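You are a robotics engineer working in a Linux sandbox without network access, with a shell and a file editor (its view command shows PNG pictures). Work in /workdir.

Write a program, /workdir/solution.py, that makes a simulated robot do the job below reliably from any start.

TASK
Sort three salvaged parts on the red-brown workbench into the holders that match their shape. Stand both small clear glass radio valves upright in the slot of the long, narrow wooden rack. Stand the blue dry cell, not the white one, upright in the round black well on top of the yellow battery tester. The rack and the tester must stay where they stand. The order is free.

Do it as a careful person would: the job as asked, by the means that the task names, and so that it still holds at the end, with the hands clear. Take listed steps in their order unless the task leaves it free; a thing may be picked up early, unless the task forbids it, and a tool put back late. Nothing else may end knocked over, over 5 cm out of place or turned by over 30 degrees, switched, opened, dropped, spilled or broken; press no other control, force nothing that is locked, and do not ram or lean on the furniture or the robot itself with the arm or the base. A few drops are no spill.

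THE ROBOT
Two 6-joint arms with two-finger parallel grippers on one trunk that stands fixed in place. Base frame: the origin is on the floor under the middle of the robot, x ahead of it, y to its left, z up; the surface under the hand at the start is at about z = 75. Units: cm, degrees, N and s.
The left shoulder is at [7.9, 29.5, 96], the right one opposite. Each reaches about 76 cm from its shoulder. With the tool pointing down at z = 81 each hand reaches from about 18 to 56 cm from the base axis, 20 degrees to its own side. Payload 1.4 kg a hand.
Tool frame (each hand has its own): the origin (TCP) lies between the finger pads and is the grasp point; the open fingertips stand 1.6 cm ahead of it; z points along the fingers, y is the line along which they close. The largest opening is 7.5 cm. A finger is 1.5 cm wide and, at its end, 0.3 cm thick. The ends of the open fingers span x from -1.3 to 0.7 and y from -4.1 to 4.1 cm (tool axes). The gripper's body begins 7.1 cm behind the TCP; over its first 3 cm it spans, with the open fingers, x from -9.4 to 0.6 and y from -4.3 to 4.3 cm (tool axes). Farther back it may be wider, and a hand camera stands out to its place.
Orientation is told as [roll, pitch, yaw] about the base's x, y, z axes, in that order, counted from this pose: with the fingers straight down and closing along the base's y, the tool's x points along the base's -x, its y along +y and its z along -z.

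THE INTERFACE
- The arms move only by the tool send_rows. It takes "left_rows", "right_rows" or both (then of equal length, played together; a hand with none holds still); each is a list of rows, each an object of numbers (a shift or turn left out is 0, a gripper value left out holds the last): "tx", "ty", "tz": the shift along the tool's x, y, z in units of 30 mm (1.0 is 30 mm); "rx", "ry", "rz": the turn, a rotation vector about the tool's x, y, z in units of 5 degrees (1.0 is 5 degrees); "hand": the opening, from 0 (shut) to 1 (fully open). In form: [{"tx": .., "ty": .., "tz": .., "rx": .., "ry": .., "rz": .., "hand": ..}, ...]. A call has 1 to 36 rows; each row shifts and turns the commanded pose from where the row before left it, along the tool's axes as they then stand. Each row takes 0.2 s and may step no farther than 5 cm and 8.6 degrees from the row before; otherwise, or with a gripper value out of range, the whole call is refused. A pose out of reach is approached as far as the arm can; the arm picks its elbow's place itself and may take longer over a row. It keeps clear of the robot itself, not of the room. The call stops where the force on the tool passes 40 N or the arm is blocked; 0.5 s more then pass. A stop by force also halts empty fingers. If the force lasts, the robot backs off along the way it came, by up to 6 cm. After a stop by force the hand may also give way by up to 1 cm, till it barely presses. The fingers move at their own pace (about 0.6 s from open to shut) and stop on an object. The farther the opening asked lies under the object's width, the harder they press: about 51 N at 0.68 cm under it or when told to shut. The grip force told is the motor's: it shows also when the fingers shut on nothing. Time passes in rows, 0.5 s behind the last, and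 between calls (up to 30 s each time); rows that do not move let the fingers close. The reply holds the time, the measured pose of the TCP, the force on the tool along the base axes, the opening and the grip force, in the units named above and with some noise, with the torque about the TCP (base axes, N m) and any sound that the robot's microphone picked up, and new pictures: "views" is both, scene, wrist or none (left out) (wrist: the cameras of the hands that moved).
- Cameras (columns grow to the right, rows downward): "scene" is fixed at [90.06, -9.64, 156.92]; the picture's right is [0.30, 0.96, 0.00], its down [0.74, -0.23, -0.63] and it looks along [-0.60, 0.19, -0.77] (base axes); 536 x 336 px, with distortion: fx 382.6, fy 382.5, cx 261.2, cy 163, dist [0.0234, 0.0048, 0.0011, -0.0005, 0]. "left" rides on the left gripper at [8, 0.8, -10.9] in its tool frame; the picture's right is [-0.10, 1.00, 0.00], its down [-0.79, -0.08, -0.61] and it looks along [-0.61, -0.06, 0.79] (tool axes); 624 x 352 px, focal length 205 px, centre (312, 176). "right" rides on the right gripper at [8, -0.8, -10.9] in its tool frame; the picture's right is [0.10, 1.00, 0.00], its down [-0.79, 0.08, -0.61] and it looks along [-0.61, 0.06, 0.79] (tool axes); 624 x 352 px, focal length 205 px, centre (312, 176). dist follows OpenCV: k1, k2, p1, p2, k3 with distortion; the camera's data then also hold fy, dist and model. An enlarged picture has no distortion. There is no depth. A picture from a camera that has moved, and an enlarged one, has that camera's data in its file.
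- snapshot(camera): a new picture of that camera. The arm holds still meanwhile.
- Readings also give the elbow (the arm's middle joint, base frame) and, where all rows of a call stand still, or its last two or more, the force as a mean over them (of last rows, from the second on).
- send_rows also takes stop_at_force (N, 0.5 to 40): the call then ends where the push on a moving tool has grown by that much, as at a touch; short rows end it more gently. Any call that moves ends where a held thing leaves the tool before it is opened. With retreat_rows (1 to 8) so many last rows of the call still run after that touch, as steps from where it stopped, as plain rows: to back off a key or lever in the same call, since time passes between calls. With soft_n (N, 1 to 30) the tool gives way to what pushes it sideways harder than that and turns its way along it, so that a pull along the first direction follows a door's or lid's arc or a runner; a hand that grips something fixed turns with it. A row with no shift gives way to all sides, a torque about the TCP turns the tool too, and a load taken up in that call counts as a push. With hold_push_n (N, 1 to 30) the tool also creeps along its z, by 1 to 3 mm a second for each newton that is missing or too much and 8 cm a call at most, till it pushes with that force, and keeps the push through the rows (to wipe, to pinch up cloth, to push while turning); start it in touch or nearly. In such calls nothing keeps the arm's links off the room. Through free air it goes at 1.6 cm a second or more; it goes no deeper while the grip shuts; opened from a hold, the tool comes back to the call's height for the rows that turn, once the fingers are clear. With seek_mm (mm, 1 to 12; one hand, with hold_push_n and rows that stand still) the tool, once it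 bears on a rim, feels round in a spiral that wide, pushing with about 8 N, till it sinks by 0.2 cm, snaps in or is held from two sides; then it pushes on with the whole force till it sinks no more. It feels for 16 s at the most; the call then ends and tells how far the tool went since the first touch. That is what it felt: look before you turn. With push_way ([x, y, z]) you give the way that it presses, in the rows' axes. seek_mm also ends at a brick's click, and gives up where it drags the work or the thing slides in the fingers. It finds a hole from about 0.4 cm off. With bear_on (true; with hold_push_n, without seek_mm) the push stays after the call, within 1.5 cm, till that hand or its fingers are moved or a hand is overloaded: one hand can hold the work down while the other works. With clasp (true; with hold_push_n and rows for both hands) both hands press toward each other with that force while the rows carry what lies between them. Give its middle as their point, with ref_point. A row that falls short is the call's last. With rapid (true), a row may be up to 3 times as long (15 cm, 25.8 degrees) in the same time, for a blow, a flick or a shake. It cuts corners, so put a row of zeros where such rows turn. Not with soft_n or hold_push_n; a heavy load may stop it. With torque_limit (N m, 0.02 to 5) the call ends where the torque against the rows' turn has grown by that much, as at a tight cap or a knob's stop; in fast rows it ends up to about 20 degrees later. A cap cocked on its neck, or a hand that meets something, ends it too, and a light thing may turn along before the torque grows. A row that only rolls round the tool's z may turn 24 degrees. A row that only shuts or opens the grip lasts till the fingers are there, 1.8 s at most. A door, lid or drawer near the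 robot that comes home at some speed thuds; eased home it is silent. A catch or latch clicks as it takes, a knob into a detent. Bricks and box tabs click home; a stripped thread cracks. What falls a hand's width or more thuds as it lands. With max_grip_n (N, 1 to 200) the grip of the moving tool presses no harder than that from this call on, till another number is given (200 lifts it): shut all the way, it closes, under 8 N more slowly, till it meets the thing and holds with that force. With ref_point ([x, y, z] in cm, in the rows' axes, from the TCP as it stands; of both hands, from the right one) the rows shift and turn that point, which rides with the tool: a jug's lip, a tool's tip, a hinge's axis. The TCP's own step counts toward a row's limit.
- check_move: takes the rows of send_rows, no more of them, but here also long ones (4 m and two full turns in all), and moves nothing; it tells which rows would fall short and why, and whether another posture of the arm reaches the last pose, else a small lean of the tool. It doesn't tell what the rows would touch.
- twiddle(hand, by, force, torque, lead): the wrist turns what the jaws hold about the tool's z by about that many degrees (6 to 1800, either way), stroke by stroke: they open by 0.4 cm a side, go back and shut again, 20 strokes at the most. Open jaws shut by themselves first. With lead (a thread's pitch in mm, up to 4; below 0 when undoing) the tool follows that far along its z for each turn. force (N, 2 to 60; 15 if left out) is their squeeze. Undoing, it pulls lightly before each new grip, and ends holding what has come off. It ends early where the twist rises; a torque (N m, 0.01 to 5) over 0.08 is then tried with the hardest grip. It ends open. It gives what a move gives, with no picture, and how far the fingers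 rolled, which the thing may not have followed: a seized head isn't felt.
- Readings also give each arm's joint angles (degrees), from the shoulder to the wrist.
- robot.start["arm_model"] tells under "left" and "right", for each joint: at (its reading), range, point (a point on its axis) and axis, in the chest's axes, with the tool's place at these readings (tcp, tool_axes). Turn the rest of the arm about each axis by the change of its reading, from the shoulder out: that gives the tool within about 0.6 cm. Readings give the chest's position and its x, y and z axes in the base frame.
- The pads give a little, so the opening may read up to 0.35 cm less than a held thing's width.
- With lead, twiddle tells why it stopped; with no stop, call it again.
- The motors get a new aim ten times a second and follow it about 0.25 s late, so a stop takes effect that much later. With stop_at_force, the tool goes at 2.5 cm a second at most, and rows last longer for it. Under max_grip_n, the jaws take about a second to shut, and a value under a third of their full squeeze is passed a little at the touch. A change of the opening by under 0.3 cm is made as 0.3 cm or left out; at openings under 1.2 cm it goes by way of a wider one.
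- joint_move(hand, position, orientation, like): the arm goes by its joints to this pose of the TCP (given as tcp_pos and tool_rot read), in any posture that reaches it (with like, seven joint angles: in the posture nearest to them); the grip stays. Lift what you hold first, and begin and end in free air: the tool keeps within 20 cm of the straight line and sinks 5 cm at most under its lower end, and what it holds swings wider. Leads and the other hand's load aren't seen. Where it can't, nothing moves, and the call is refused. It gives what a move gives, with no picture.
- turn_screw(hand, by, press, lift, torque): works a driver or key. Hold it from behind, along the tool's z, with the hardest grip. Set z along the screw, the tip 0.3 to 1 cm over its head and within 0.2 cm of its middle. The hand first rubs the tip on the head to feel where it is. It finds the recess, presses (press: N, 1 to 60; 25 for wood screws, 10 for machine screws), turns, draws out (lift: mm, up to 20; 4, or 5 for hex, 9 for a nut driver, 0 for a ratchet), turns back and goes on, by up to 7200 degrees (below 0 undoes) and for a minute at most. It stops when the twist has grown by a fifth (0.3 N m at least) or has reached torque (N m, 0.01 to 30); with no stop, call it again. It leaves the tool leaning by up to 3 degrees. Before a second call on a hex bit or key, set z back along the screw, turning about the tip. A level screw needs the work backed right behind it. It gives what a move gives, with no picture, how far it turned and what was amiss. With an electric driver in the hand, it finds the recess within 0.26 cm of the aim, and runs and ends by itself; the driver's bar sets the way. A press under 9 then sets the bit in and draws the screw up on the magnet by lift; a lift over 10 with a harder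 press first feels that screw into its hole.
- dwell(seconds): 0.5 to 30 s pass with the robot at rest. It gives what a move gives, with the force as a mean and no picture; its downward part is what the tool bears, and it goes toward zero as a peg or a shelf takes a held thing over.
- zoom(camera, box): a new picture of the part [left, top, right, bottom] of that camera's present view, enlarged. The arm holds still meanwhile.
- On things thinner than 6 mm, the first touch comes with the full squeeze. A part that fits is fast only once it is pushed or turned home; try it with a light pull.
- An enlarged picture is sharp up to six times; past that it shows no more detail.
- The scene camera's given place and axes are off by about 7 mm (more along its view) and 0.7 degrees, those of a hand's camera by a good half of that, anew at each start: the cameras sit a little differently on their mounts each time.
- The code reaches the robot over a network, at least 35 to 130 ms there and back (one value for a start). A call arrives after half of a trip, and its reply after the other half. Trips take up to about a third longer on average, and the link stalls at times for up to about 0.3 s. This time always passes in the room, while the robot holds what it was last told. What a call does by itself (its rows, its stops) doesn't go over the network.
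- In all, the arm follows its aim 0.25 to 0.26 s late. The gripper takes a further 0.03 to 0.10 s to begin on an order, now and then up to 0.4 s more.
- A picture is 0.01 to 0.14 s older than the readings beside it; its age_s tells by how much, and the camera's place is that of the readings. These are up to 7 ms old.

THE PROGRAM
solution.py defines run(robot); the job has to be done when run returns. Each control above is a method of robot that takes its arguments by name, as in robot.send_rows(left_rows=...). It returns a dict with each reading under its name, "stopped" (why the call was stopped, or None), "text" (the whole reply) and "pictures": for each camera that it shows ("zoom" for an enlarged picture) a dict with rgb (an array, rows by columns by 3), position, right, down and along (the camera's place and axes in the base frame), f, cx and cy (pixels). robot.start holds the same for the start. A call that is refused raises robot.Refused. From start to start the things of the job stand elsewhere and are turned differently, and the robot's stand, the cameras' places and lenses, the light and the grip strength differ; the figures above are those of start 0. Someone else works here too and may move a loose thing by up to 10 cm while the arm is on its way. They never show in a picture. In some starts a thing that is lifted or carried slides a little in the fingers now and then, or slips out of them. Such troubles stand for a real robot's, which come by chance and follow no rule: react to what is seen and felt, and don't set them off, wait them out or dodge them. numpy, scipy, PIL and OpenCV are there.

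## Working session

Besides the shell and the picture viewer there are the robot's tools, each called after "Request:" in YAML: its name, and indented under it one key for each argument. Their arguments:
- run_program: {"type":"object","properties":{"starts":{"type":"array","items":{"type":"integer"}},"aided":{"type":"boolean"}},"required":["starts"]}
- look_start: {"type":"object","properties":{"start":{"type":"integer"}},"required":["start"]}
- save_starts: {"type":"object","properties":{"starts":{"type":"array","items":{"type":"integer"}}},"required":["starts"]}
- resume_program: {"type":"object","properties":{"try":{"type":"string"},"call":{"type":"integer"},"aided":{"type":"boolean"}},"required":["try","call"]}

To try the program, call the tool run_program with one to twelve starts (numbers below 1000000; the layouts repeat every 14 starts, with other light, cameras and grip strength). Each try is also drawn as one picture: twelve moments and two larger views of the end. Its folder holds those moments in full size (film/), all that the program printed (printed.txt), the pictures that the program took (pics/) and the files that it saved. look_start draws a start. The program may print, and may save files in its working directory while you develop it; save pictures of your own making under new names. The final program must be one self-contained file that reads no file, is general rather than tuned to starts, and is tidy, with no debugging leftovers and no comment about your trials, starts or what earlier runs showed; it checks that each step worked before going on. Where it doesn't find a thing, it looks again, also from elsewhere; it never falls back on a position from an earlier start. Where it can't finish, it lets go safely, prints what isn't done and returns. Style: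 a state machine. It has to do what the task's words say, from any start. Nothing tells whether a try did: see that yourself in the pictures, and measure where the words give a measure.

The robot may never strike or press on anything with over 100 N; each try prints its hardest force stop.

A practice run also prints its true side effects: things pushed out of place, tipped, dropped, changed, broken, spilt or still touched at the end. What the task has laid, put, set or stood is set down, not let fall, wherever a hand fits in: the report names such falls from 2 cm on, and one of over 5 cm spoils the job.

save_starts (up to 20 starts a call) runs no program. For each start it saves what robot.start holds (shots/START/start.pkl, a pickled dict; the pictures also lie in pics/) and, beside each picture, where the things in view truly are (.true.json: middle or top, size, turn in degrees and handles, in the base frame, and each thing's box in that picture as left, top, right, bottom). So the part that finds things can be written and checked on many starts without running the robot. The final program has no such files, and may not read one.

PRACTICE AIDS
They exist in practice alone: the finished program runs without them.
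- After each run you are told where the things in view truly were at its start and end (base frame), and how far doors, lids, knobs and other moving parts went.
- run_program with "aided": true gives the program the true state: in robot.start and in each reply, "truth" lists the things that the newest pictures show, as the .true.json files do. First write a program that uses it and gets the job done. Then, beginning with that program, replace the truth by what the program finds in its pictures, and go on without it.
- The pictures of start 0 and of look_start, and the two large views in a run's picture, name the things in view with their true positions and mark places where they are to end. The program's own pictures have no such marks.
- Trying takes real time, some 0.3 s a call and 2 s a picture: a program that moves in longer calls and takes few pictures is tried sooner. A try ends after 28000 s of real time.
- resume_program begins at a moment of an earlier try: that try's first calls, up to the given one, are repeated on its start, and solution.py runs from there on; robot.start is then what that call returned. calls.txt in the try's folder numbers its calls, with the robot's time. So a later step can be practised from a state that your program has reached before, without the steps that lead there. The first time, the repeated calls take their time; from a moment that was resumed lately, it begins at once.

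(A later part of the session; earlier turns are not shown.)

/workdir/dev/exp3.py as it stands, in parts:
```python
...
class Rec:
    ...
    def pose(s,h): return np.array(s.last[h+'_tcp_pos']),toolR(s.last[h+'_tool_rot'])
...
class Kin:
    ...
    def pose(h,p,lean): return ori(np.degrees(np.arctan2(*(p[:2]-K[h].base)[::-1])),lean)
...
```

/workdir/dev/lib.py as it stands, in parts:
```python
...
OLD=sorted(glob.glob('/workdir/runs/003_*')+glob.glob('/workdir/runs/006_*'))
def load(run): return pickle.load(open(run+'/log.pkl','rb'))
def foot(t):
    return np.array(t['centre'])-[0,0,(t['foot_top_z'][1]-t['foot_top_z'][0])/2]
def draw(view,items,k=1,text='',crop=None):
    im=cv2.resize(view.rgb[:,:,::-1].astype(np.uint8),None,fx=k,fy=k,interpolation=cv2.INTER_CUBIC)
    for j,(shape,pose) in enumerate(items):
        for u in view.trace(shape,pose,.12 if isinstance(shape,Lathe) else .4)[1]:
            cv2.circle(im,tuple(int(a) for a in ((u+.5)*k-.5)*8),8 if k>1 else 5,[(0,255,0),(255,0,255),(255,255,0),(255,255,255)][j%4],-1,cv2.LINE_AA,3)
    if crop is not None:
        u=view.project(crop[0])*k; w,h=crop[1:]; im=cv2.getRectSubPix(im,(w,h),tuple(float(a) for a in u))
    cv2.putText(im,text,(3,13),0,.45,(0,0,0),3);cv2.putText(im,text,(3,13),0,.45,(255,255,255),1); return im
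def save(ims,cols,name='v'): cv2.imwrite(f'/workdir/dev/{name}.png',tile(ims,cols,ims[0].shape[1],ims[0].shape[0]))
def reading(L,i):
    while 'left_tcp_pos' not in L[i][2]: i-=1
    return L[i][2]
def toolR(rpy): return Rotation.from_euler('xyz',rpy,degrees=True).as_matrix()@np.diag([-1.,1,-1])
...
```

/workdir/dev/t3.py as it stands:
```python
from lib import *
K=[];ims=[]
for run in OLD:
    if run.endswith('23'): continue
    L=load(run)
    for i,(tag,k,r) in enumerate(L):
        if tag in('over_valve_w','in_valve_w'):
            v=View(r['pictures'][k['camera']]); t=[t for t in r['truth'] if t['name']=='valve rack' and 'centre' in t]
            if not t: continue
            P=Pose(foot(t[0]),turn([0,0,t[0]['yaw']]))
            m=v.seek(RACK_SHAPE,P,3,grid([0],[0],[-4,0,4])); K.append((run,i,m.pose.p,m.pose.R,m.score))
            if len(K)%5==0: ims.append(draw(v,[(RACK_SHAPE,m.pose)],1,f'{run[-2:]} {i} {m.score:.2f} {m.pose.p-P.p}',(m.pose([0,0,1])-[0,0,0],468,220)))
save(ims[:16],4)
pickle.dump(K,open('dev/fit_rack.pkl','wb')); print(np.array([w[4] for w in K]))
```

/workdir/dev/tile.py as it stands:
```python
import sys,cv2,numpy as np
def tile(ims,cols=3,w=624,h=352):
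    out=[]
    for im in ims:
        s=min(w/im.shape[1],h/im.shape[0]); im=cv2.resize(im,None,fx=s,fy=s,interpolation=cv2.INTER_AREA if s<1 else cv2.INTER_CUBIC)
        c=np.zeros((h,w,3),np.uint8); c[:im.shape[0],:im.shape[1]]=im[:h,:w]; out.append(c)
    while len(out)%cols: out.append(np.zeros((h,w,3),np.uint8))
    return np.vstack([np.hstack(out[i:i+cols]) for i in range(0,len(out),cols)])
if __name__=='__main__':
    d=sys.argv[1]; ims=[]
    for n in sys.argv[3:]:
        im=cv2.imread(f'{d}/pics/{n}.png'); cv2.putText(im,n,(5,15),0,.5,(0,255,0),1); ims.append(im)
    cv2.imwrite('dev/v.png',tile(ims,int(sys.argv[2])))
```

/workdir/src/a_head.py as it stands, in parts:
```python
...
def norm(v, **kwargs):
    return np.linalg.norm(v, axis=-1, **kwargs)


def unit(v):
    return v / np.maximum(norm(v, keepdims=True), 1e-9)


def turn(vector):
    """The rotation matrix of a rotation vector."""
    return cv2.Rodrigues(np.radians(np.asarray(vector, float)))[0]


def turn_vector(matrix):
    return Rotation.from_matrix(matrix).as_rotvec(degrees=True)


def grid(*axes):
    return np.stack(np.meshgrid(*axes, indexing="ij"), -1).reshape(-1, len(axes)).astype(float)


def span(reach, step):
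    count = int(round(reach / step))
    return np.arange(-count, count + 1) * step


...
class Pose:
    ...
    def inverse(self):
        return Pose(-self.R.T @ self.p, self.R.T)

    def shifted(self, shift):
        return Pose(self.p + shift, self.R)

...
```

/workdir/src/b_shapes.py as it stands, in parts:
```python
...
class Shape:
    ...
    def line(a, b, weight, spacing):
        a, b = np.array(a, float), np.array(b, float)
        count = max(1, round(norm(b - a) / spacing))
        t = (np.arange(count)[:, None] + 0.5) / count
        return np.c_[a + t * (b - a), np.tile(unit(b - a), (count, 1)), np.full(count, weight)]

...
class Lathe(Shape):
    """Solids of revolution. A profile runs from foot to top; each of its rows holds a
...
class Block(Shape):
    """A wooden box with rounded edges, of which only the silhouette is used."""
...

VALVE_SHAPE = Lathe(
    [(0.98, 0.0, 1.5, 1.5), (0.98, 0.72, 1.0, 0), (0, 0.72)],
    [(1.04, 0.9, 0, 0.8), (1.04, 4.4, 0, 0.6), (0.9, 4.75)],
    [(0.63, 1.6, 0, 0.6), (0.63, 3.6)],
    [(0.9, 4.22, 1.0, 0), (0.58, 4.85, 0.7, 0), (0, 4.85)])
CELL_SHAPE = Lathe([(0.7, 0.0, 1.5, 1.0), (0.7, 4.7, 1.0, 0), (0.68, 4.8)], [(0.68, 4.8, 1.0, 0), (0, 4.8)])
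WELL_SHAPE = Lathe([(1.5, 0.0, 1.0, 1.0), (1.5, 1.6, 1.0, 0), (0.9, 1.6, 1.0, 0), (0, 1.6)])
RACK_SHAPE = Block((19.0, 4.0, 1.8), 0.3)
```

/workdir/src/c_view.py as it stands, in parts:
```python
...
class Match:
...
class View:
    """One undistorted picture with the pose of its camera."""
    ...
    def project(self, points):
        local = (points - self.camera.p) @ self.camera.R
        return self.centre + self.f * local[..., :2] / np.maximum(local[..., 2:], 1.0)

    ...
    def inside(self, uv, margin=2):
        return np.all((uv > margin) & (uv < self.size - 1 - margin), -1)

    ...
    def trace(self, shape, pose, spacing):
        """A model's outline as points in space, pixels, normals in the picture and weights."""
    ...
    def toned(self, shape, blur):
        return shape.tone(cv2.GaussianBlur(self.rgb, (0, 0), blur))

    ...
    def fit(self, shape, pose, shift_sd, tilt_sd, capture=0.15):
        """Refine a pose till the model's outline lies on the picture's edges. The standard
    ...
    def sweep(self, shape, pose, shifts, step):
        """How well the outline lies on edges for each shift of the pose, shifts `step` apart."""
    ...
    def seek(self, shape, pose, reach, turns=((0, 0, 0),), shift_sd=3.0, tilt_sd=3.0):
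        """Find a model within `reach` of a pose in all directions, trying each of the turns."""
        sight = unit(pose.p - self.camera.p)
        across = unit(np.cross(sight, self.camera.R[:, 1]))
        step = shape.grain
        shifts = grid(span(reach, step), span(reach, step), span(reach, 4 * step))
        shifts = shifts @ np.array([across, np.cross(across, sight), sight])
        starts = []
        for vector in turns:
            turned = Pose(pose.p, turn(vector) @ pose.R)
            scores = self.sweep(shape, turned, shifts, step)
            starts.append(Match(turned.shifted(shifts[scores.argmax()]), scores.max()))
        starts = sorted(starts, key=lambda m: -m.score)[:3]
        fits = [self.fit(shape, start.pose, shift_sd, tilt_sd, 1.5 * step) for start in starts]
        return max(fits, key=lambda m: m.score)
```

View /workdir/dev/v.png

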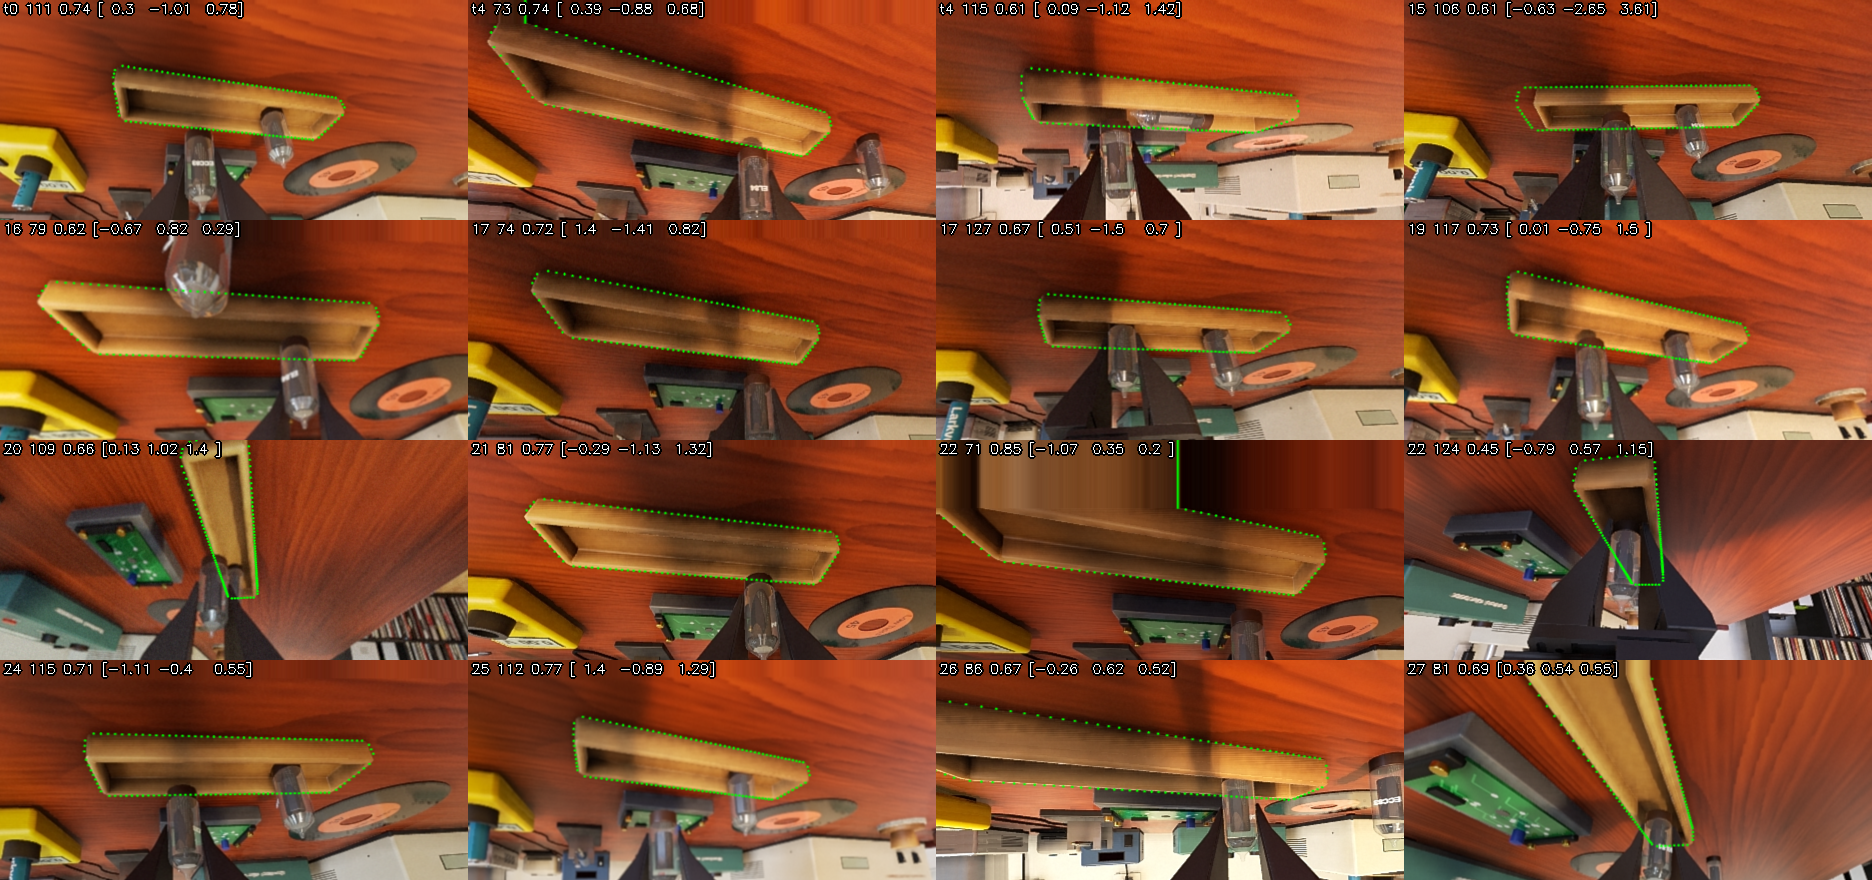

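```bash
cd /workdir && python3 - <<'E'
s=open('src/c_view.py').read()
s=s.replace('''        sight = unit(pose.p - self.camera.p)
        across = unit(np.cross(sight, self.camera.R[:, 1]))
        step = shape.grain
        shifts = grid(span(reach, step), span(reach, step), span(reach, 4 * step))
''','''        step, uv = shape.grain, self.trace(shape, pose, 1.0)
        sight = unit(uv[0].mean(0) - self.camera.p)
        across = unit(np.cross(sight, self.camera.R[:, 1]))
        depth_step = step * self.f / norm(uv[1].std(0)) / 1.7
        shifts = grid(span(reach, step), span(reach, step), span(reach, depth_step))
''').replace("step, uv = shape.grain, self.trace(shape, pose, 1.0)","step, (points, uv, *_) = shape.grain, self.trace(shape, pose, 0.5)").replace("uv[0].mean","points.mean").replace("uv[1].std","uv.std")
open('src/c_view.py','w').write(s)
E
python3 dev/t3.py >/dev/null; cat > dev/t6.py <<'E'
from lib import *
from scipy.optimize import minimize
def views(kind,thr):
    out=[];cache={}
    for run,i,p,R,s in pickle.load(open(f'dev/fit_{kind}.pkl','rb')):
        if s<thr: continue
        if run not in cache: cache={run:load(run)}
        out.append([View(list(cache[run][i][2]['pictures'].values())[0]),Pose(p,R)])
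    return out[::1+len(out)//40]
M=dict(
 valve=(lambda x:Lathe([(x[0],0,1.5,1.5),(x[0],x[1],1,0),(0,x[1])],[(1.04,.9,0,.8),(1.04,4.4,0,.6),(x[2],4.75)],[(x[3],1.6,0,.6),(x[3],3.6)],[(x[4],x[5],1,0),(x[6],x[7],.7,0),(0,x[7])]),[.98,.72,.9,.63,.9,4.22,.58,4.85]),
 cell=(lambda x:Lathe([(.7,0,1.5,1),(.7,x[0],1,0),(x[1],x[2])],[(x[1],x[2],1,0),(0,x[2])]),[4.7,.68,4.8]),
 well=(lambda x:Lathe([(x[0],1.6-x[1],1,1),(x[0],1.6,1,0),(.9,1.6,1,0),(0,1.6)]),[1.5,1.6]),
 rack=(lambda x:Block((19,x[0],x[1]),x[2]),[4,1.8,.3]))
for kind in sys.argv[1:]:
    make,x=M[kind]; x=np.array(x,float); V=views(kind,.55)
    def f(x,keep=False):
        sh=make(x); s=[]
        for e in V:
            v,p=e; 
            if 'tone' in v.__dict__: v.cache={(View.toned.__closure__[0].cell_contents,(sh,.8)):v.tone}
            m=v.fit(sh,p,3,[3,3,3],.04 if kind!='rack' else .15); s.append(m.score); v.tone=v.toned(sh,.8)
            if keep: e[1]=m.pose
        return np.mean(s)
    for it in range(4):
        f(x,True); f0=f(x); d=.025 if kind!='rack' else .06
        for j in range(len(x)):
            e=np.eye(len(x))[j]*d; a,b=f(x-e),f(x+e); den=a+b-2*f0
            x[j]+=d*(np.clip(.5*(a-b)/den,-1.5,1.5) if den<0 else 1.5*np.sign(b-a)); f0=f(x,True)
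        print(kind,len(V),np.round(x,3).tolist(),round(f0,3),flush=True)
E
(python3 dev/t6.py valve > /tmp/a.txt & python3 dev/t6.py cell well rack >/tmp/b.txt; wait; cat /tmp/a.txt /tmp/b.txt)
```

```text
valve 25 [0.977, 0.758, 0.938, 0.631, 0.876, 4.232, 0.588, 4.887] 0.7
valve 25 [0.974, 0.759, 0.975, 0.631, 0.862, 4.255, 0.593, 4.896] 0.704
valve 25 [0.974, 0.754, 0.979, 0.631, 0.862, 4.262, 0.592, 4.901] 0.704
valve 25 [0.975, 0.752, 1.017, 0.63, 0.865, 4.272, 0.59, 4.906] 0.704
cell 28 [4.738, 0.643, 4.762] 0.791
cell 28 [4.712, 0.655, 4.76] 0.801
cell 28 [4.711, 0.655, 4.758] 0.8
cell 28 [4.709, 0.655, 4.759] 0.801
well 28 [1.462, 1.638] 0.761
well 28 [1.425, 1.672] 0.819
well 28 [1.419, 1.657] 0.821
well 28 [1.418, 1.656] 0.821
rack 27 [4.066, 1.89, 0.21] 0.78
rack 27 [4.023, 1.914, 0.23] 0.785
rack 27 [4.022, 1.925, 0.243] 0.786
rack 27 [4.025, 1.934, 0.256] 0.786
```

```bash
cd /workdir && python3 - <<'E'
s=open('src/b_shapes.py').read()
s=s[:s.index('VALVE_SHAPE')]+'''VALVE_SHAPE = Lathe(
    [(0.975, 0.0, 1.5, 1.5), (0.975, 0.75, 1.0, 0), (0, 0.75)],
    [(1.04, 0.9, 0, 0.8), (1.04, 4.4)],
    [(0.63, 1.6, 0, 0.6), (0.63, 3.6)],
    [(0.865, 4.27, 1.0, 0.5), (0.59, 4.9, 0.7, 0), (0, 4.9)])
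CELL_SHAPE = Lathe([(0.7, 0.0, 1.5, 1.0), (0.7, 4.71, 1.0, 0), (0.655, 4.76)], [(0.655, 4.76, 1.0, 0), (0, 4.76)])
WELL_SHAPE = Lathe([(1.37, 0.0, 1.0, 1.0), (1.37, 1.6, 1.0, 0), (0.87, 1.6, 1.0, 0), (0, 1.6)])
RACK_SHAPE = Block((19.0, 4.02, 1.92), 0.25)
'''
open('src/b_shapes.py','w').write(s)
E
cat > dev/t7.py <<'E'
from lib import *
kind=sys.argv[1]; shape,hold,H=dict(cell=(CELL_SHAPE,WELL_SHAPE,4.9),valve=(VALVE_SHAPE,RACK_SHAPE,5.5))[kind]; out=[]; par=[]
for run in OLD:
    if run.endswith('23'): continue
    L=load(run)
    for i,(tag,k,r) in enumerate(L):
        if not re.match(f'(hover|at|held|over)_{kind}_z',tag): continue
        v=View(r['pictures']['zoom']); T=L[i-1][2]['truth']; h=k['camera']; rd=reading(L,i); tcp=np.array(rd[h+'_tcp_pos'])
        c=[t for t in T if kind in t['name'] and 'size' in t and 'centre' in t and 'rack' not in t['name']]
        if not c: continue
        t=min(c,key=lambda t:norm(np.array(t['centre'])-tcp))
        if tag.startswith('hover'): m=v.seek(shape,Pose(foot(t)),3); hov=(v.camera.p,m.pose([0,0,2.5]))
        elif tag.startswith('at'):
            m=v.seek(shape,Pose(foot(t)),3); held=v.camera.inverse()@m.pose; par.append((hov[0]-v.camera.p,(m.pose([0,0,2.5])-v.camera.p)-(hov[1]-hov[0])))
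        elif tag.startswith('held'):
            m=v.seek(shape,v.camera@held,1,tilt_sd=2); held=v.camera.inverse()@m.pose; hs=m.score
        else:
            w=View(L[i-1][2]['pictures'][h])
            m=w.fit(shape,w.camera@held,.5,1,.1)
            if norm(m.pose.p-(w.camera@held).p)>.5 or t['tilt']>5: print('slid',run,i); continue
            P=v.camera@held
            if kind=='cell':
                g=[t for t in T if t['name']=='battery tester well'][0]; G=Pose(np.array(g['top'])); n=v.seek(hold,G,2.5)
            else:
                g=[t for t in T if t['name']=='valve rack' and 'centre' in t][0]; G=Pose(foot(g),turn([0,0,g['yaw']])); n=w.seek(hold,G,3,grid([0],[0],[-4,0,4])); P=w.camera@held
            rel=G.R@n.pose.inverse()(P([0,0,H/2])); e=rel-(np.array(t['centre'])-G.p)
            d=unit(P.p-v.camera.p); f=unit(d*[1,1,0]); a=np.cross(UP,f)
            out.append([e@f,e@a,e[2],e@d,(G.R.T@e)[1],hs,n.score]); print(run[-2:],i,np.array(out[-1]),turn_vector(n.pose.R@G.R.T),t['tilt']) if len(sys.argv)>2 else 0
out=np.array(out); print('fwd side z sight across');print(np.median(out,0),out.std(0),np.median(abs(out-np.median(out,0)),0)*1.48)
A=np.array(par); print('scale',np.median([(a@b)/(b@b) for a,b in A]),np.std([(a@b)/(b@b) for a,b in A]),(A[:,0]-A[:,1]).std(0))
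E
(python3 dev/t7.py valve > /tmp/a.txt & python3 dev/t7.py cell 1 >/tmp/b.txt; wait; cat /tmp/a.txt /tmp/b.txt)
```

```text
slid /workdir/runs/006_start15 74
slid /workdir/runs/006_start15 111
fwd side z sight across
[-0.05  0.05  0.15 -0.13  0.09  0.68  0.82] [0.91 0.52 0.24 0.89 0.76 0.11 0.1 ] [0.24 0.06 0.09 0.25 0.22 0.06 0.05]
scale 1.0106431169457855 0.08385645790715578 [0.59 0.29 0.32]
t0 32 [ 0.12 -0.07  0.03  0.07 -0.02  0.68  0.91] [ 0.76 -1.35 -0.  ] 0
t0 38 [ 0.11 -0.03  0.04  0.05  0.01  0.68  0.89] [ 0.75 -1.38  0.  ] 0
t0 44 [ 0.07 -0.07  0.04  0.02 -0.04  0.68  0.75] [ 0.73 -1.44 -0.  ] 0
t4 31 [ 0.12  0.02 -0.03  0.1   0.06  0.71  0.89] [2.61 0.41 0.  ] 3
t4 35 [ 0.13  0.06 -0.02  0.11  0.11  0.71  0.83] [ 2.59  0.41 -0.  ] 3
t4 41 [ 0.15  0.02 -0.05  0.13  0.07  0.71  0.74] [2.61 0.38 0.  ] 3
15 35 [0.19 0.07 0.04 0.11 0.14 0.69 0.84] [-0.68  0.54 -0.  ] 0
15 39 [0.14 0.03 0.13 0.01 0.08 0.69 0.76] [-0.71  0.69  0.  ] 0
16 35 [0.2  0.   0.   0.13 0.06 0.74 0.88] [1.45 1.16 0.  ] 2
16 41 [ 0.18 -0.02  0.02  0.11  0.04  0.74  0.74] [1.44 1.12 0.  ] 2
17 32 [ 0.2   0.09 -0.04  0.17  0.16  0.7   0.87] [-0.49  0.77 -0.  ] 0
17 38 [ 0.18  0.03 -0.05  0.16  0.09  0.7   0.74] [-0.5   0.77  0.  ] 0
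19 35 [ 0.22 -0.03  0.16  0.05  0.06  0.71  0.89] [ 0.17 -2.61 -0.  ] 1
19 41 [ 0.15 -0.03  0.1   0.05  0.03  0.71  0.89] [ 0.2  -2.61 -0.  ] 2
20 32 [ 0.02  0.01  0.1  -0.05  0.02  0.63  0.84] [ 3.01 -2.37  0.  ] 4
20 38 [-0.04  0.06  0.06 -0.07  0.05  0.63  0.75] [ 3.08 -2.24 -0.  ] 3
21 33 [ 0.27  0.04 -0.03  0.21  0.12  0.71  0.89] [-0.15 -1.25 -0.  ] 1
21 39 [ 0.24 -0.02 -0.08  0.23  0.06  0.71  0.8 ] [-0.13 -1.39 -0.  ] 1
22 34 [ 0.58  0.11 -0.27  0.6   0.27  0.61  0.73] [ 1.77 -2.78 -0.  ] 3
22 40 [ 0.62  0.01 -0.35  0.69  0.18  0.61  0.81] [ 1.92 -2.85  0.  ] 2
24 35 [ 0.73 -0.   -0.31  0.74  0.18  0.57  0.89] [ 2.05 -0.96  0.  ] 2
24 41 [ 0.61  0.02 -0.19  0.58  0.17  0.57  0.77] [ 2.06 -0.94 -0.  ] 2
25 35 [ 0.12 -0.01  0.02  0.08  0.04  0.77  0.77] [3.44 0.57 0.  ] 3
25 41 [0.04 0.02 0.04 0.01 0.03 0.77 0.75] [3.41 0.64 0.  ] 3
26 32 [-0.08  0.19  0.23 -0.2   0.15  0.29  0.88] [ 3.27 -4.45 -0.  ] 2
26 38 [-0.14  0.24  0.23 -0.25  0.18  0.29  0.81] [ 3.25 -4.43 -0.  ] 2
27 33 [ 0.19  0.06 -0.08  0.19  0.1   0.67  0.87] [-1.25 -3.43 -0.  ] 2
27 39 [ 0.17  0.09 -0.01  0.14  0.12  0.67  0.81] [-1.38 -3.39 -0.  ] 2
fwd side z sight across
[0.16 0.02 0.01 0.11 0.07 0.69 0.82] [0.2  0.07 0.14 0.23 0.07 0.11 0.06] [0.07 0.06 0.08 0.1  0.07 0.04 0.09]
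scale 1.0350225468253322 0.023390723974231756 [0.21 0.17 0.12]
```

```bash
cd /workdir && python3 - <<'E'
s=open('dev/t7.py').read()
s=s.replace("hs=m.score","hs=m.score; him=draw(v,[(shape,m.pose)],1,f'{run[-2:]} {i} {hs:.2f}',(m.pose([0,0,2.5]),156,290))")
s=s.replace("            out.append(","            if abs(e@d)>.4 and (run,i//20) not in seen: seen.add((run,i//20)); ims.append(np.hstack([him,draw(w,[(shape,w.camera@held),(hold,w.camera@(w if kind=='valve' else v).camera.inverse()@n.pose)],1,f'{i} {n.score:.2f} {e@d:.2f}')[:290,78:546]]))\n            out.append(")
s=s.replace("out=[];","out=[]; ims=[]; seen=set();")+"save(ims,3,'m0' if kind=='cell' else 'm1')\n"
open('dev/t7.py','w').write(s)
E
(python3 dev/t7.py valve > /tmp/a.txt & python3 dev/t7.py cell >/tmp/b.txt; wait); python3 -c "
import cv2,numpy as np
cv2.imwrite('dev/v.png',np.vstack([cv2.imread('dev/m0.png')[:290],cv2.imread('dev/m1.png')[:870]]))"
```

```text
(no output)
```

View /workdir/dev/v.png

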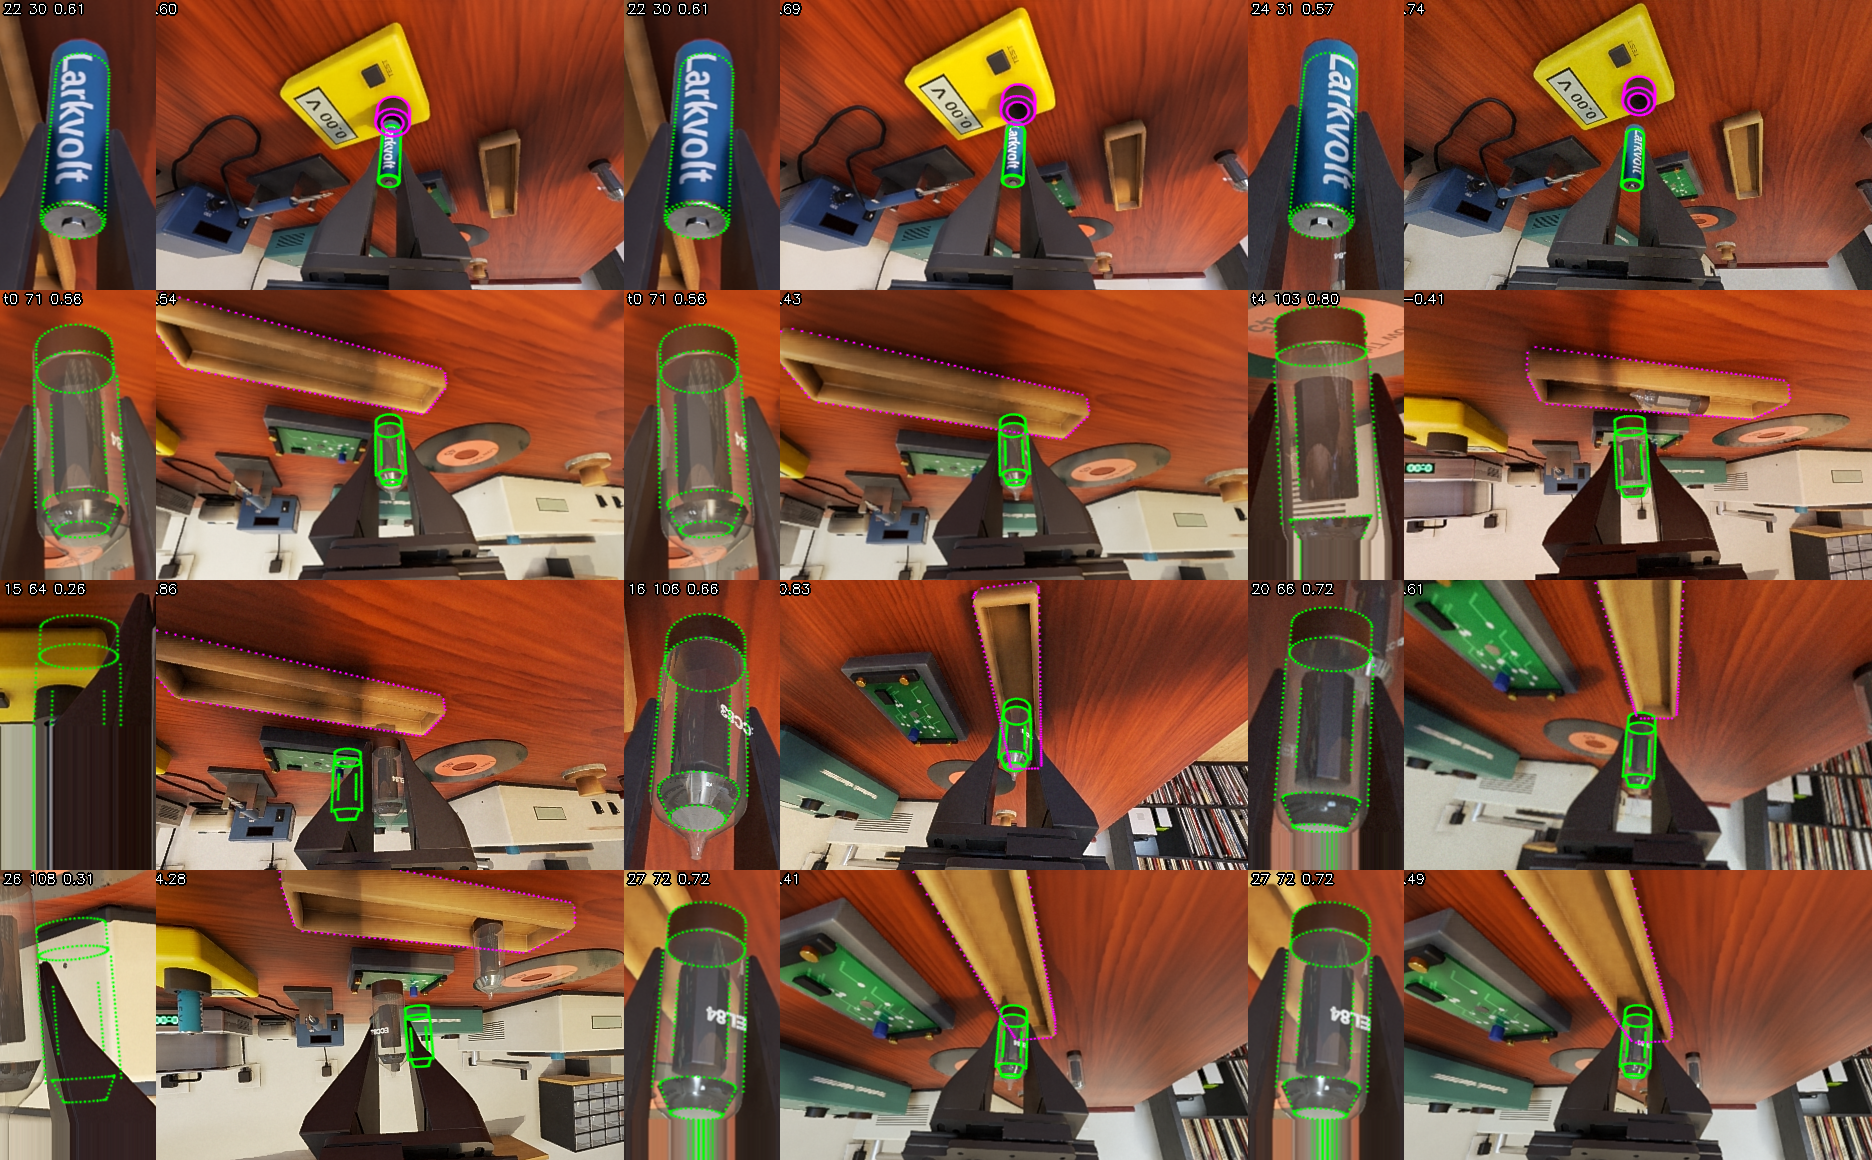

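```bash
cd /workdir && python3 - <<'E'
s=open('src/c_view.py').read()
a=s.index("        shifts = grid(span(reach, step), span(reach, step), span(reach, depth")
s=s[:a]+'''        depths = span(reach, depth_step / 1.5)
        shifts = grid(depths, span(reach, step), span(reach, step))
        shifts = shifts @ np.array([sight, across, np.cross(across, sight)])
        starts = []
        for vector in turns:
            turned = Pose(pose.p, turn(vector) @ pose.R)
            scores = self.sweep(shape, turned, shifts, step).reshape(len(depths), -1)
            best = shifts.reshape(len(depths), -1, 3)[np.arange(len(depths)), scores.argmax(1)]
            starts += [Match(turned.shifted(shift), score) for shift, score in zip(best, scores.max(1))]
        starts = sorted(starts, key=lambda m: -m.score)[:7]
        fits = [self.fit(shape, start.pose, shift_sd, tilt_sd, 1.5 * step) for start in starts]
        return max(fits, key=lambda m: m.score)
'''
open('src/c_view.py','w').write(s)
s=open('dev/t7.py').read()
s=s.replace("            P=v.camera@held\n","            P=v.camera@held\n            if hs<.45: continue\n").replace("save(ims,3,","ims and save(ims,3,")
s=s.replace("np.array(out[-1]),turn_vector","np.array(out[-1]),int(abs(G.R[:,0]@f)*10),turn_vector")
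open('dev/t7.py','w').write(s)
E
(python3 dev/t7.py valve 1 > /tmp/a.txt & python3 dev/t7.py cell >/tmp/b.txt; wait; cut -c1-80 /tmp/a.txt | awk 'NR%2==0' ; tail -2 /tmp/a.txt; cat /tmp/b.txt)
```

```text
t0 78 [ 0.08 -0.01  0.15 -0.01 -0.08  0.65  0.85] 2 [-0.16 -3.16 -2.31] 2
t0 112 [ 0.01  0.03  0.12 -0.06 -0.01  0.64  0.82] 1 [-1.1  -2.73 -2.97] 1
t0 124 [-0.02  0.05  0.11 -0.08  0.03  0.64  0.8 ] 1 [-0.93 -2.55 -2.93] 1
t4 74 [-0.26  0.02  0.23 -0.34  0.26  0.66  0.86] 3 [ 1.15 -3.73 -1.11] 3
t4 106 [-0.32 -0.03  0.14 -0.35  0.31  0.8   0.8 ] 2 [ 0.99 -3.46 -0.82] 2
t4 116 [-0.39  0.03  0.13 -0.41  0.39  0.8   0.64] 2 [ 1.12 -3.33 -0.56] 2
15 111 [ 0.19 -0.01  0.02  0.16 -0.19  0.63  0.81] 0 [-3.54 -6.23 -0.61] 0
16 80 [-0.03  0.12  0.14 -0.12  0.05  0.66  0.76] 1 [-1.2  2.1  2.8] 1
16 116 [ 0.31 -0.09 -0.27  0.41 -0.15  0.67  0.59] 9 [ 2.01 -1.19 -3.99] 2
17 81 [-0.07  0.16  0.14 -0.13  0.13  0.69  0.8 ] 3 [-2.3  -3.86  2.93] 1
17 121 [-0.09  0.04  0.14 -0.15  0.1   0.71  0.79] 2 [-2.92 -3.11  2.25] 1
19 78 [-0.3  -0.    0.25 -0.37  0.27  0.75  0.85] 4 [-0.34 -2.92  0.25] 1
19 118 [-0.03  0.02  0.05 -0.05  0.04  0.71  0.79] 3 [-0.71 -2.66 -0.23] 1
20 76 [ 0.3  -0.08 -0.13  0.32 -0.15  0.72  0.63] 9 [ 3.29 -0.69 -3.86] 4
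20 115 [ 0.   -0.14 -0.2   0.12 -0.14  0.68  0.62] 9 [ 2.6  -0.18 -3.75] 4
21 82 [-0.24 -0.05  0.22 -0.33  0.23  0.7   0.87] 2 [-1.36 -3.43  1.56] 1
21 119 [-0.2   0.03  0.17 -0.26  0.2   0.67  0.85] 0 [-1.9  -3.22  1.53] 1
22 76 [-0.2   0.11  0.15 -0.25  0.22  0.66  0.89] 2 [ 0.3  -0.09 -0.79] 0
22 116 [ 0.12 -0.08 -0.08  0.15 -0.11  0.77  0.47] 9 [ 1.95 -1.43 -2.17] 2
24 79 [-0.09  0.06  0.21 -0.17  0.11  0.66  0.86] 2 [-1.98 -1.02  0.52] 2
24 116 [-0.17  0.09  0.18 -0.23  0.18  0.69  0.8 ] 1 [-2.44 -0.51  0.14] 1
25 79 [-0.11 -0.04  0.15 -0.17  0.09  0.73  0.8 ] 3 [ 0.29 -3.43 -4.12] 1
25 119 [-0.19  0.02  0.16 -0.24  0.19  0.78  0.81] 2 [ 0.55 -3.46 -3.94] 0
26 78 [-0.35 -0.02  0.21 -0.39  0.32  0.73  0.87] 3 [ 1.33 -1.74 -2.44] 2
26 116 [-0.36 -0.03  0.13 -0.38  0.34  0.72  0.81] 2 [ 1.68 -1.32 -2.46] 2
27 82 [ 0.54  0.24 -0.08  0.51  0.08  0.73  0.69] 9 [ 1.09 -2.08  2.35] 1
27 122 [-0.26  0.15  0.32 -0.36  0.26  0.76  0.82] 0 [-0.34 -1.34 -3.47] 4
[-0.1   0.01  0.14 -0.15  0.12  0.7   0.82] [0.24 0.17 0.22 0.3  0.2  0.05 0.1 ]
[-0.1   0.01  0.14 -0.15  0.12  0.7   0.82] [0.24 0.17 0.22 0.3  0.2  0.05 0.1 ] [0.22 0.08 0.09 0.26 0.2  0.05 0.06]
scale 1.0115429955339974 0.010519120823141739 [0.24 0.23 0.06]
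fwd side z sight across
[0.15 0.01 0.   0.11 0.06 0.71 0.82] [0.07 0.05 0.06 0.08 0.05 0.04 0.06] [0.07 0.05 0.06 0.08 0.05 0.03 0.09]
scale 1.0478811078001626 0.02260013983072718 [0.22 0.16 0.11]
```

```bash
cd /workdir && python3 - <<'E'
s=open('dev/t7.py').read()
s=s.replace("            out.append(","            D.append((run,i,P.p,P.R,n.pose.p,n.pose.R,G.p,G.R,np.array(t['centre'])))\n            out.append(").replace("out=[];","out=[]; D=[];")+"pickle.dump(D,open(f'dev/rel_{kind}.pkl','wb'))\n"
open('dev/t7.py','w').write(s)
E
(python3 dev/t7.py valve > /tmp/a.txt & python3 dev/t7.py cell >/tmp/b.txt; wait); cat > dev/t8.py <<'E'
from lib import *
D=[];cache={}
for run,i,p,R,np_,nR,gp,gR,c in pickle.load(open('dev/rel_valve.pkl','rb')):
    if run not in cache: cache={run:load(run)}
    w=View(list(cache[run][i-1][2]['pictures'].values())[0]); D.append((w,Pose(p,R),Pose(np_,nR),Pose(gp,gR),c))
def ev(sh,k):
    E=[];S=[]
    for w,P,N,G,c in D:
        w.cache={}; n=w.fit(sh,N,3,3,.3); q=w.camera.p+k*(P([0,0,2.75/k])-w.camera.p)
        e=n.pose.inverse()(q)-G.inverse()(c); f=G.R.T@unit((P.p-w.camera.p)*[1,1,0]); E.append([e[1]*np.sign(f[1]),e[2],abs(f[0])]); S.append(n.score)
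    E=np.array(E); s=E[:,2]<.7; return np.r_[np.median(E[s,:2],0),E[s,:2].std(0),0,np.median(E[~s,:2],0),E[~s,:2].std(0),np.mean(S)]
for size,rho in [((19,4.02,1.92),.25),((19,4.02,1.92),.4),((19,4.0,1.8),.25),((19,4.0,1.8),.1),((18.9,4.0,1.85),.25),((18.8,4.0,1.85),.25),((19,4.1,1.85),.3),((19,3.95,1.9),.3)]:
    print(size,rho,ev(Block(size,rho),1.01))
E
python3 dev/t8.py
```

```text
(19, 4.02, 1.92) 0.25 [ 0.01  0.09  0.17  0.17  0.    0.13 -0.25  0.15  0.16  0.79]
(19, 4.02, 1.92) 0.4 [ 0.35 -0.03  0.19  0.16  0.    0.18 -0.42  0.14  0.16  0.76]
(19, 4.0, 1.8) 0.25 [ 0.27 -0.05  0.17  0.16  0.    0.18 -0.43  0.15  0.16  0.74]
(19, 4.0, 1.8) 0.1 [-0.07  0.07  0.15  0.16  0.    0.15 -0.28  0.16  0.17  0.76]
(18.9, 4.0, 1.85) 0.25 [ 0.18 -0.04  0.17  0.16  0.    0.16 -0.38  0.15  0.17  0.77]
(18.8, 4.0, 1.85) 0.25 [ 0.2  -0.08  0.17  0.17  0.    0.16 -0.38  0.15  0.17  0.77]
(19, 4.1, 1.85) 0.3 [ 0.11  0.01  0.16  0.16  0.    0.13 -0.22  0.16  0.13  0.76]
(19, 3.95, 1.9) 0.3 [ 0.3   0.01  0.19  0.16  0.    0.19 -0.48  0.14  0.18  0.76]
```

```bash
cd /workdir && python3 - <<'E'
s=open('src/b_shapes.py').read()
s=s[:s.index('VALVE_SHAPE')]+'''class Fingers(Shape):
    """The silhouettes of both fingers' ends in the tool frame, at a given opening."""

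    RIDGES = (((0.7, 0.25, 1.5), (0.7, 0.6, -0.3), (0.7, 1.3, -2.0)),
              ((0.2, 0.0, 1.5), (-0.6, 0.0, 0.6), (-2.4, 0.0, -2.0)))

    def __init__(self, opening):
        self.opening = opening

    def strokes(self, eye, spacing):
        for ridge, side in product(self.RIDGES, (-1, 1)):
            points = (np.array(ridge) + [0, self.opening / 2, 0]) * [1, side, 1]
            for a, b in zip(points, points[1:]):
                yield self.line(a, b, 1.0, spacing)


VALVE_SHAPE = Lathe(
    [(0.985, 0.0, 1.5, 1.5), (0.985, 0.76, 1.0, 0), (0, 0.76)],
    [(1.05, 0.9, 0, 0.8), (1.05, 4.45)],
    [(0.636, 1.6, 0, 0.6), (0.636, 3.6)],
    [(0.874, 4.31, 1.0, 0.5), (0.596, 4.95, 0.7, 0), (0, 4.95)])
CELL_SHAPE = Lathe([(0.7, 0.0, 1.5, 1.0), (0.7, 4.71, 1.0, 0), (0.655, 4.76)], [(0.655, 4.76, 1.0, 0), (0, 4.76)])
WELL_SHAPE = Lathe([(1.382, 0.0, 1.0, 1.0), (1.382, 1.614, 1.0, 0), (0.878, 1.614, 1.0, 0), (0, 1.614)])
RACK_SHAPE = Block((19.0, 4.05, 1.89), 0.25)
'''
open('src/b_shapes.py','w').write(s)
E
cat > dev/t9.py <<'E'
from lib import *
ims=[]
for run in OLD[3:6]:
    L=load(run); n=0
    for i,(tag,k,r) in enumerate(L):
        if tag in('tips','at_cell_z'):
            n+=1
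            if n==2: continue
            h=k['camera']; rd=reading(L,i); v=View(r['pictures']['zoom']); T=Pose(np.array(rd[h+'_tcp_pos']),toolR(rd[h+'_tool_rot'])); sh=Fingers(rd[h+'_grip_width'])
            m=v.seek(sh,T,1,shift_sd=1,tilt_sd=.4); v.rgb=255*(v.rgb/255)**.6
            ims.append(draw(v,[(sh,m.pose)],1,f'{run[-2:]} {h} {m.score:.2f} {(T.inverse()@m.pose).p}'))
save(ims,3)
E
python3 dev/t9.py && echo ok
```

```text
ok
```

View /workdir/dev/v.png

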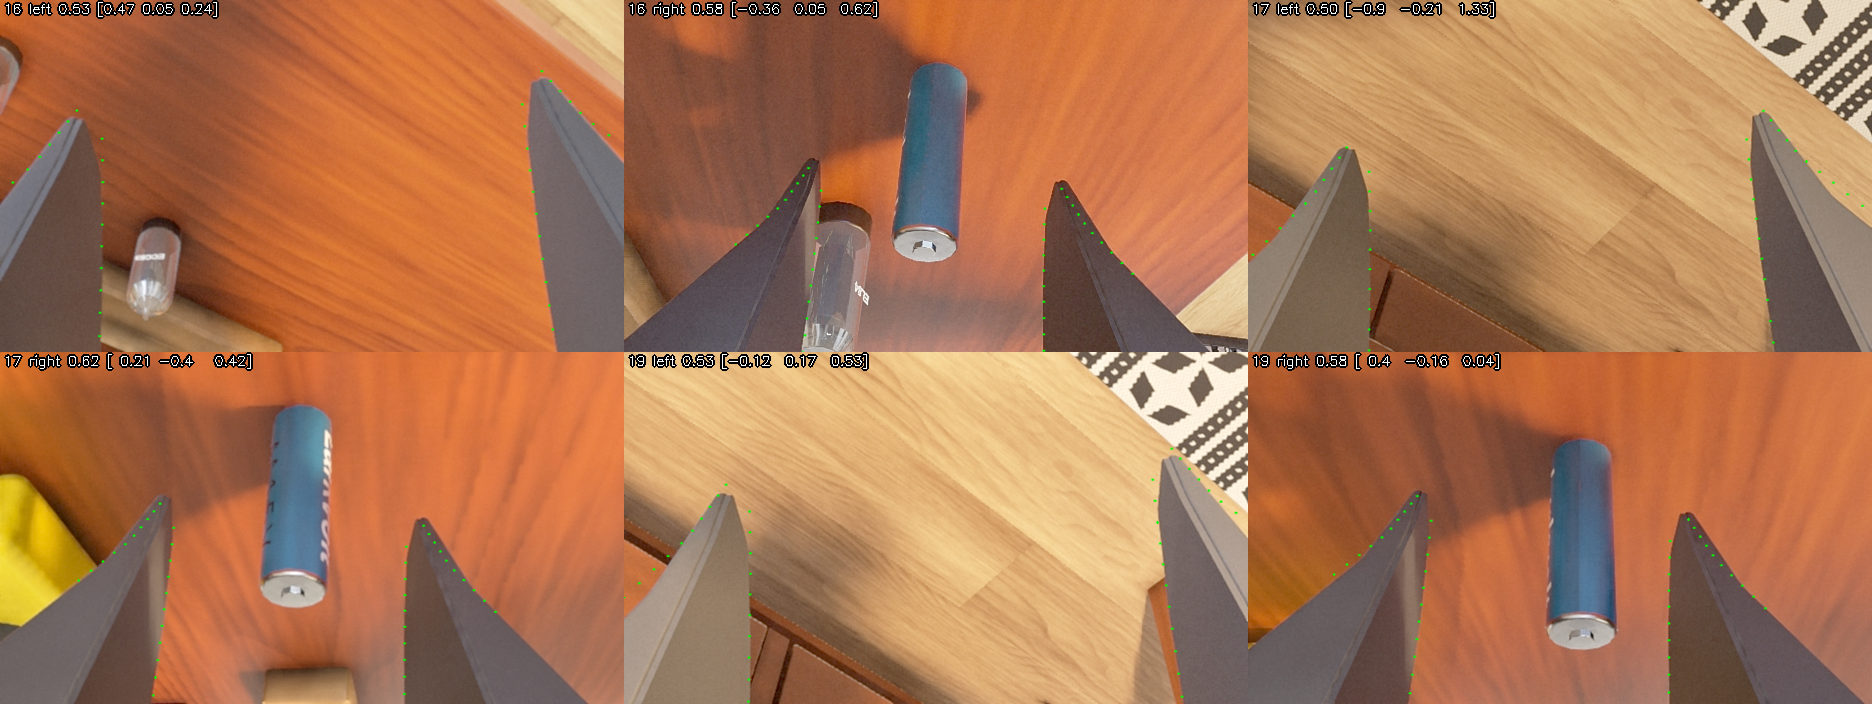

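```bash
cd /workdir && cat > dev/t10.py <<'E'
from lib import *
V=[]
for run in OLD:
    if run.endswith('23'): continue
    L=load(run)
    for i,(tag,k,r) in enumerate(L):
        if tag in('tips','at_cell_z','at_valve_z'):
            h=k['camera']; rd=reading(L,i); v=View(r['pictures']['zoom']); T=Pose(np.array(rd[h+'_tcp_pos']),toolR(rd[h+'_tool_rot']))
            c=T.inverse()@v.camera; c.p=np.array([8.03,.79 if h=='left' else -.79,-10.92]); v.camera=c; v.rgb=cv2.GaussianBlur(v.rgb,(0,0),.8)
            if v.inside(v.project(np.array([[0,3,-1],[0,-3,1.6]]))).all(): V.append([v,rd[h+'_grip_width'],None,run[-2:]+h[0]])
print(len(V))
class F(Shape):
    grain=.08
    def __init__(s,x,w): s.x=x; s.w=w
    def strokes(s,eye,sp):
        x=s.x; P=np.array([(x[0],x[1],-2),(x[0],x[2],x[3]),(x[0],x[4],x[5]),(x[6],0,x[5]),(x[7],0,x[8]),(x[9],0,-2)])
        for side in(-1,1):
            Q=(P+[0,s.w/2,0])*[1,side,1]
            for j,(a,b) in enumerate(zip(Q,Q[1:])): yield s.line(a,b,4. if j==2 else 1.,sp)
View.toned=lambda v,sh,b: v.rgb
x=np.array([.7,1.25,.62,-.3,.25,1.55,.55,-.4,1.0,-2.6])
def f(x,keep=False):
    s=[]
    for e in V:
        m=e[0].fit(F(x,e[1]),e[2],1,.3,.05); s.append(m.score)
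        if keep: e[2]=m.pose
    return np.mean(s)
for it in range(5):
    for e in V: e[2]=e[0].seek(F(x,e[1]),Pose(np.zeros(3)),1,shift_sd=1,tilt_sd=.3).pose; e[0].cache={}
    f0=f(x,True)
    for j in (1,2,3,4,6,7,8,9):
        d=[.04,.04,.04,.15,.04,.04,.1,.1,.1,.1][j]; e=np.eye(len(x))[j]*d; a,b=f(x-e),f(x+e); den=a+b-2*f0
        x[j]+=d*(np.clip(.5*(a-b)/den,-1.5,1.5) if den<0 else 1.5*np.sign(b-a)); f0=f(x,True)
    O=np.array([e[2].p for e in V]); print(np.round(x,2).tolist(),round(f0,3),O.mean(0),O.std(0),flush=True)
G={}
for e in V: G.setdefault(e[3],[]).append(np.r_[e[2].p,e[1]])
D=np.vstack([np.array(g)-np.mean(g,0) for g in G.values() if len(g)>1]); print('within',D.std(0),np.polyfit(D[:,3],D[:,:3],1)[0]); print('between',np.mean([np.mean(g,0) for g in G.values()],0),np.std([np.mean(g,0) for g in G.values()],0))
E
python3 dev/t10.py
```

```text
65
[0.7, 1.19, 0.68, -0.14, 0.31, 1.55, 0.62, -0.55, 1.15, -2.75] 0.648 [-0.12 -0.05  0.14] [0.46 0.21 0.48]
[0.7, 1.13, 0.62, -0.16, 0.32, 1.55, 0.62, -0.7, 1.28, -2.9] 0.713 [-0.03 -0.05  0.02] [0.47 0.21 0.46]
[0.7, 1.07, 0.56, -0.13, 0.29, 1.55, 0.61, -0.71, 1.35, -3.01] 0.746 [ 0.02 -0.05 -0.03] [0.46 0.21 0.46]
[0.7, 1.01, 0.56, -0.16, 0.27, 1.55, 0.6, -0.69, 1.4, -3.06] 0.768 [ 0.05 -0.05 -0.05] [0.46 0.21 0.46]
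[0.7, 0.95, 0.56, -0.16, 0.24, 1.55, 0.6, -0.67, 1.47, -3.12] 0.788 [ 0.07 -0.05 -0.08] [0.46 0.21 0.46]
within [0.01 0.01 0.02 0.91] [-0.   -0.    0.01]
between [ 0.12 -0.07 -0.11  6.43] [0.45 0.21 0.44 0.27]
```

```bash
cd /workdir && sed -i 's/^x=np.array.*/x=np.array([0.7, 0.9, 0.54, -0.16, 0.24, 1.55, 0.6, -0.67, 1.5, -3.15])/' dev/t10.py && python3 dev/t10.py
```

```text
65
[0.7, 0.93, 0.54, -0.16, 0.24, 1.55, 0.61, -0.62, 1.53, -3.2] 0.795 [ 0.09 -0.05 -0.1 ] [0.46 0.21 0.46]
[0.7, 0.93, 0.55, -0.16, 0.24, 1.55, 0.61, -0.59, 1.55, -3.23] 0.799 [ 0.09 -0.05 -0.11] [0.46 0.21 0.46]
[0.7, 0.93, 0.55, -0.17, 0.24, 1.55, 0.62, -0.57, 1.57, -3.24] 0.799 [ 0.09 -0.05 -0.11] [0.46 0.21 0.46]
[0.7, 0.93, 0.55, -0.17, 0.24, 1.55, 0.62, -0.56, 1.58, -3.25] 0.799 [ 0.09 -0.05 -0.11] [0.46 0.21 0.46]
[0.7, 0.93, 0.55, -0.17, 0.24, 1.55, 0.63, -0.55, 1.59, -3.26] 0.799 [ 0.09 -0.05 -0.12] [0.46 0.21 0.46]
within [0.01 0.01 0.02 0.91] [-0.    0.    0.01]
between [ 0.13 -0.07 -0.15  6.43] [0.45 0.21 0.44 0.27]
```

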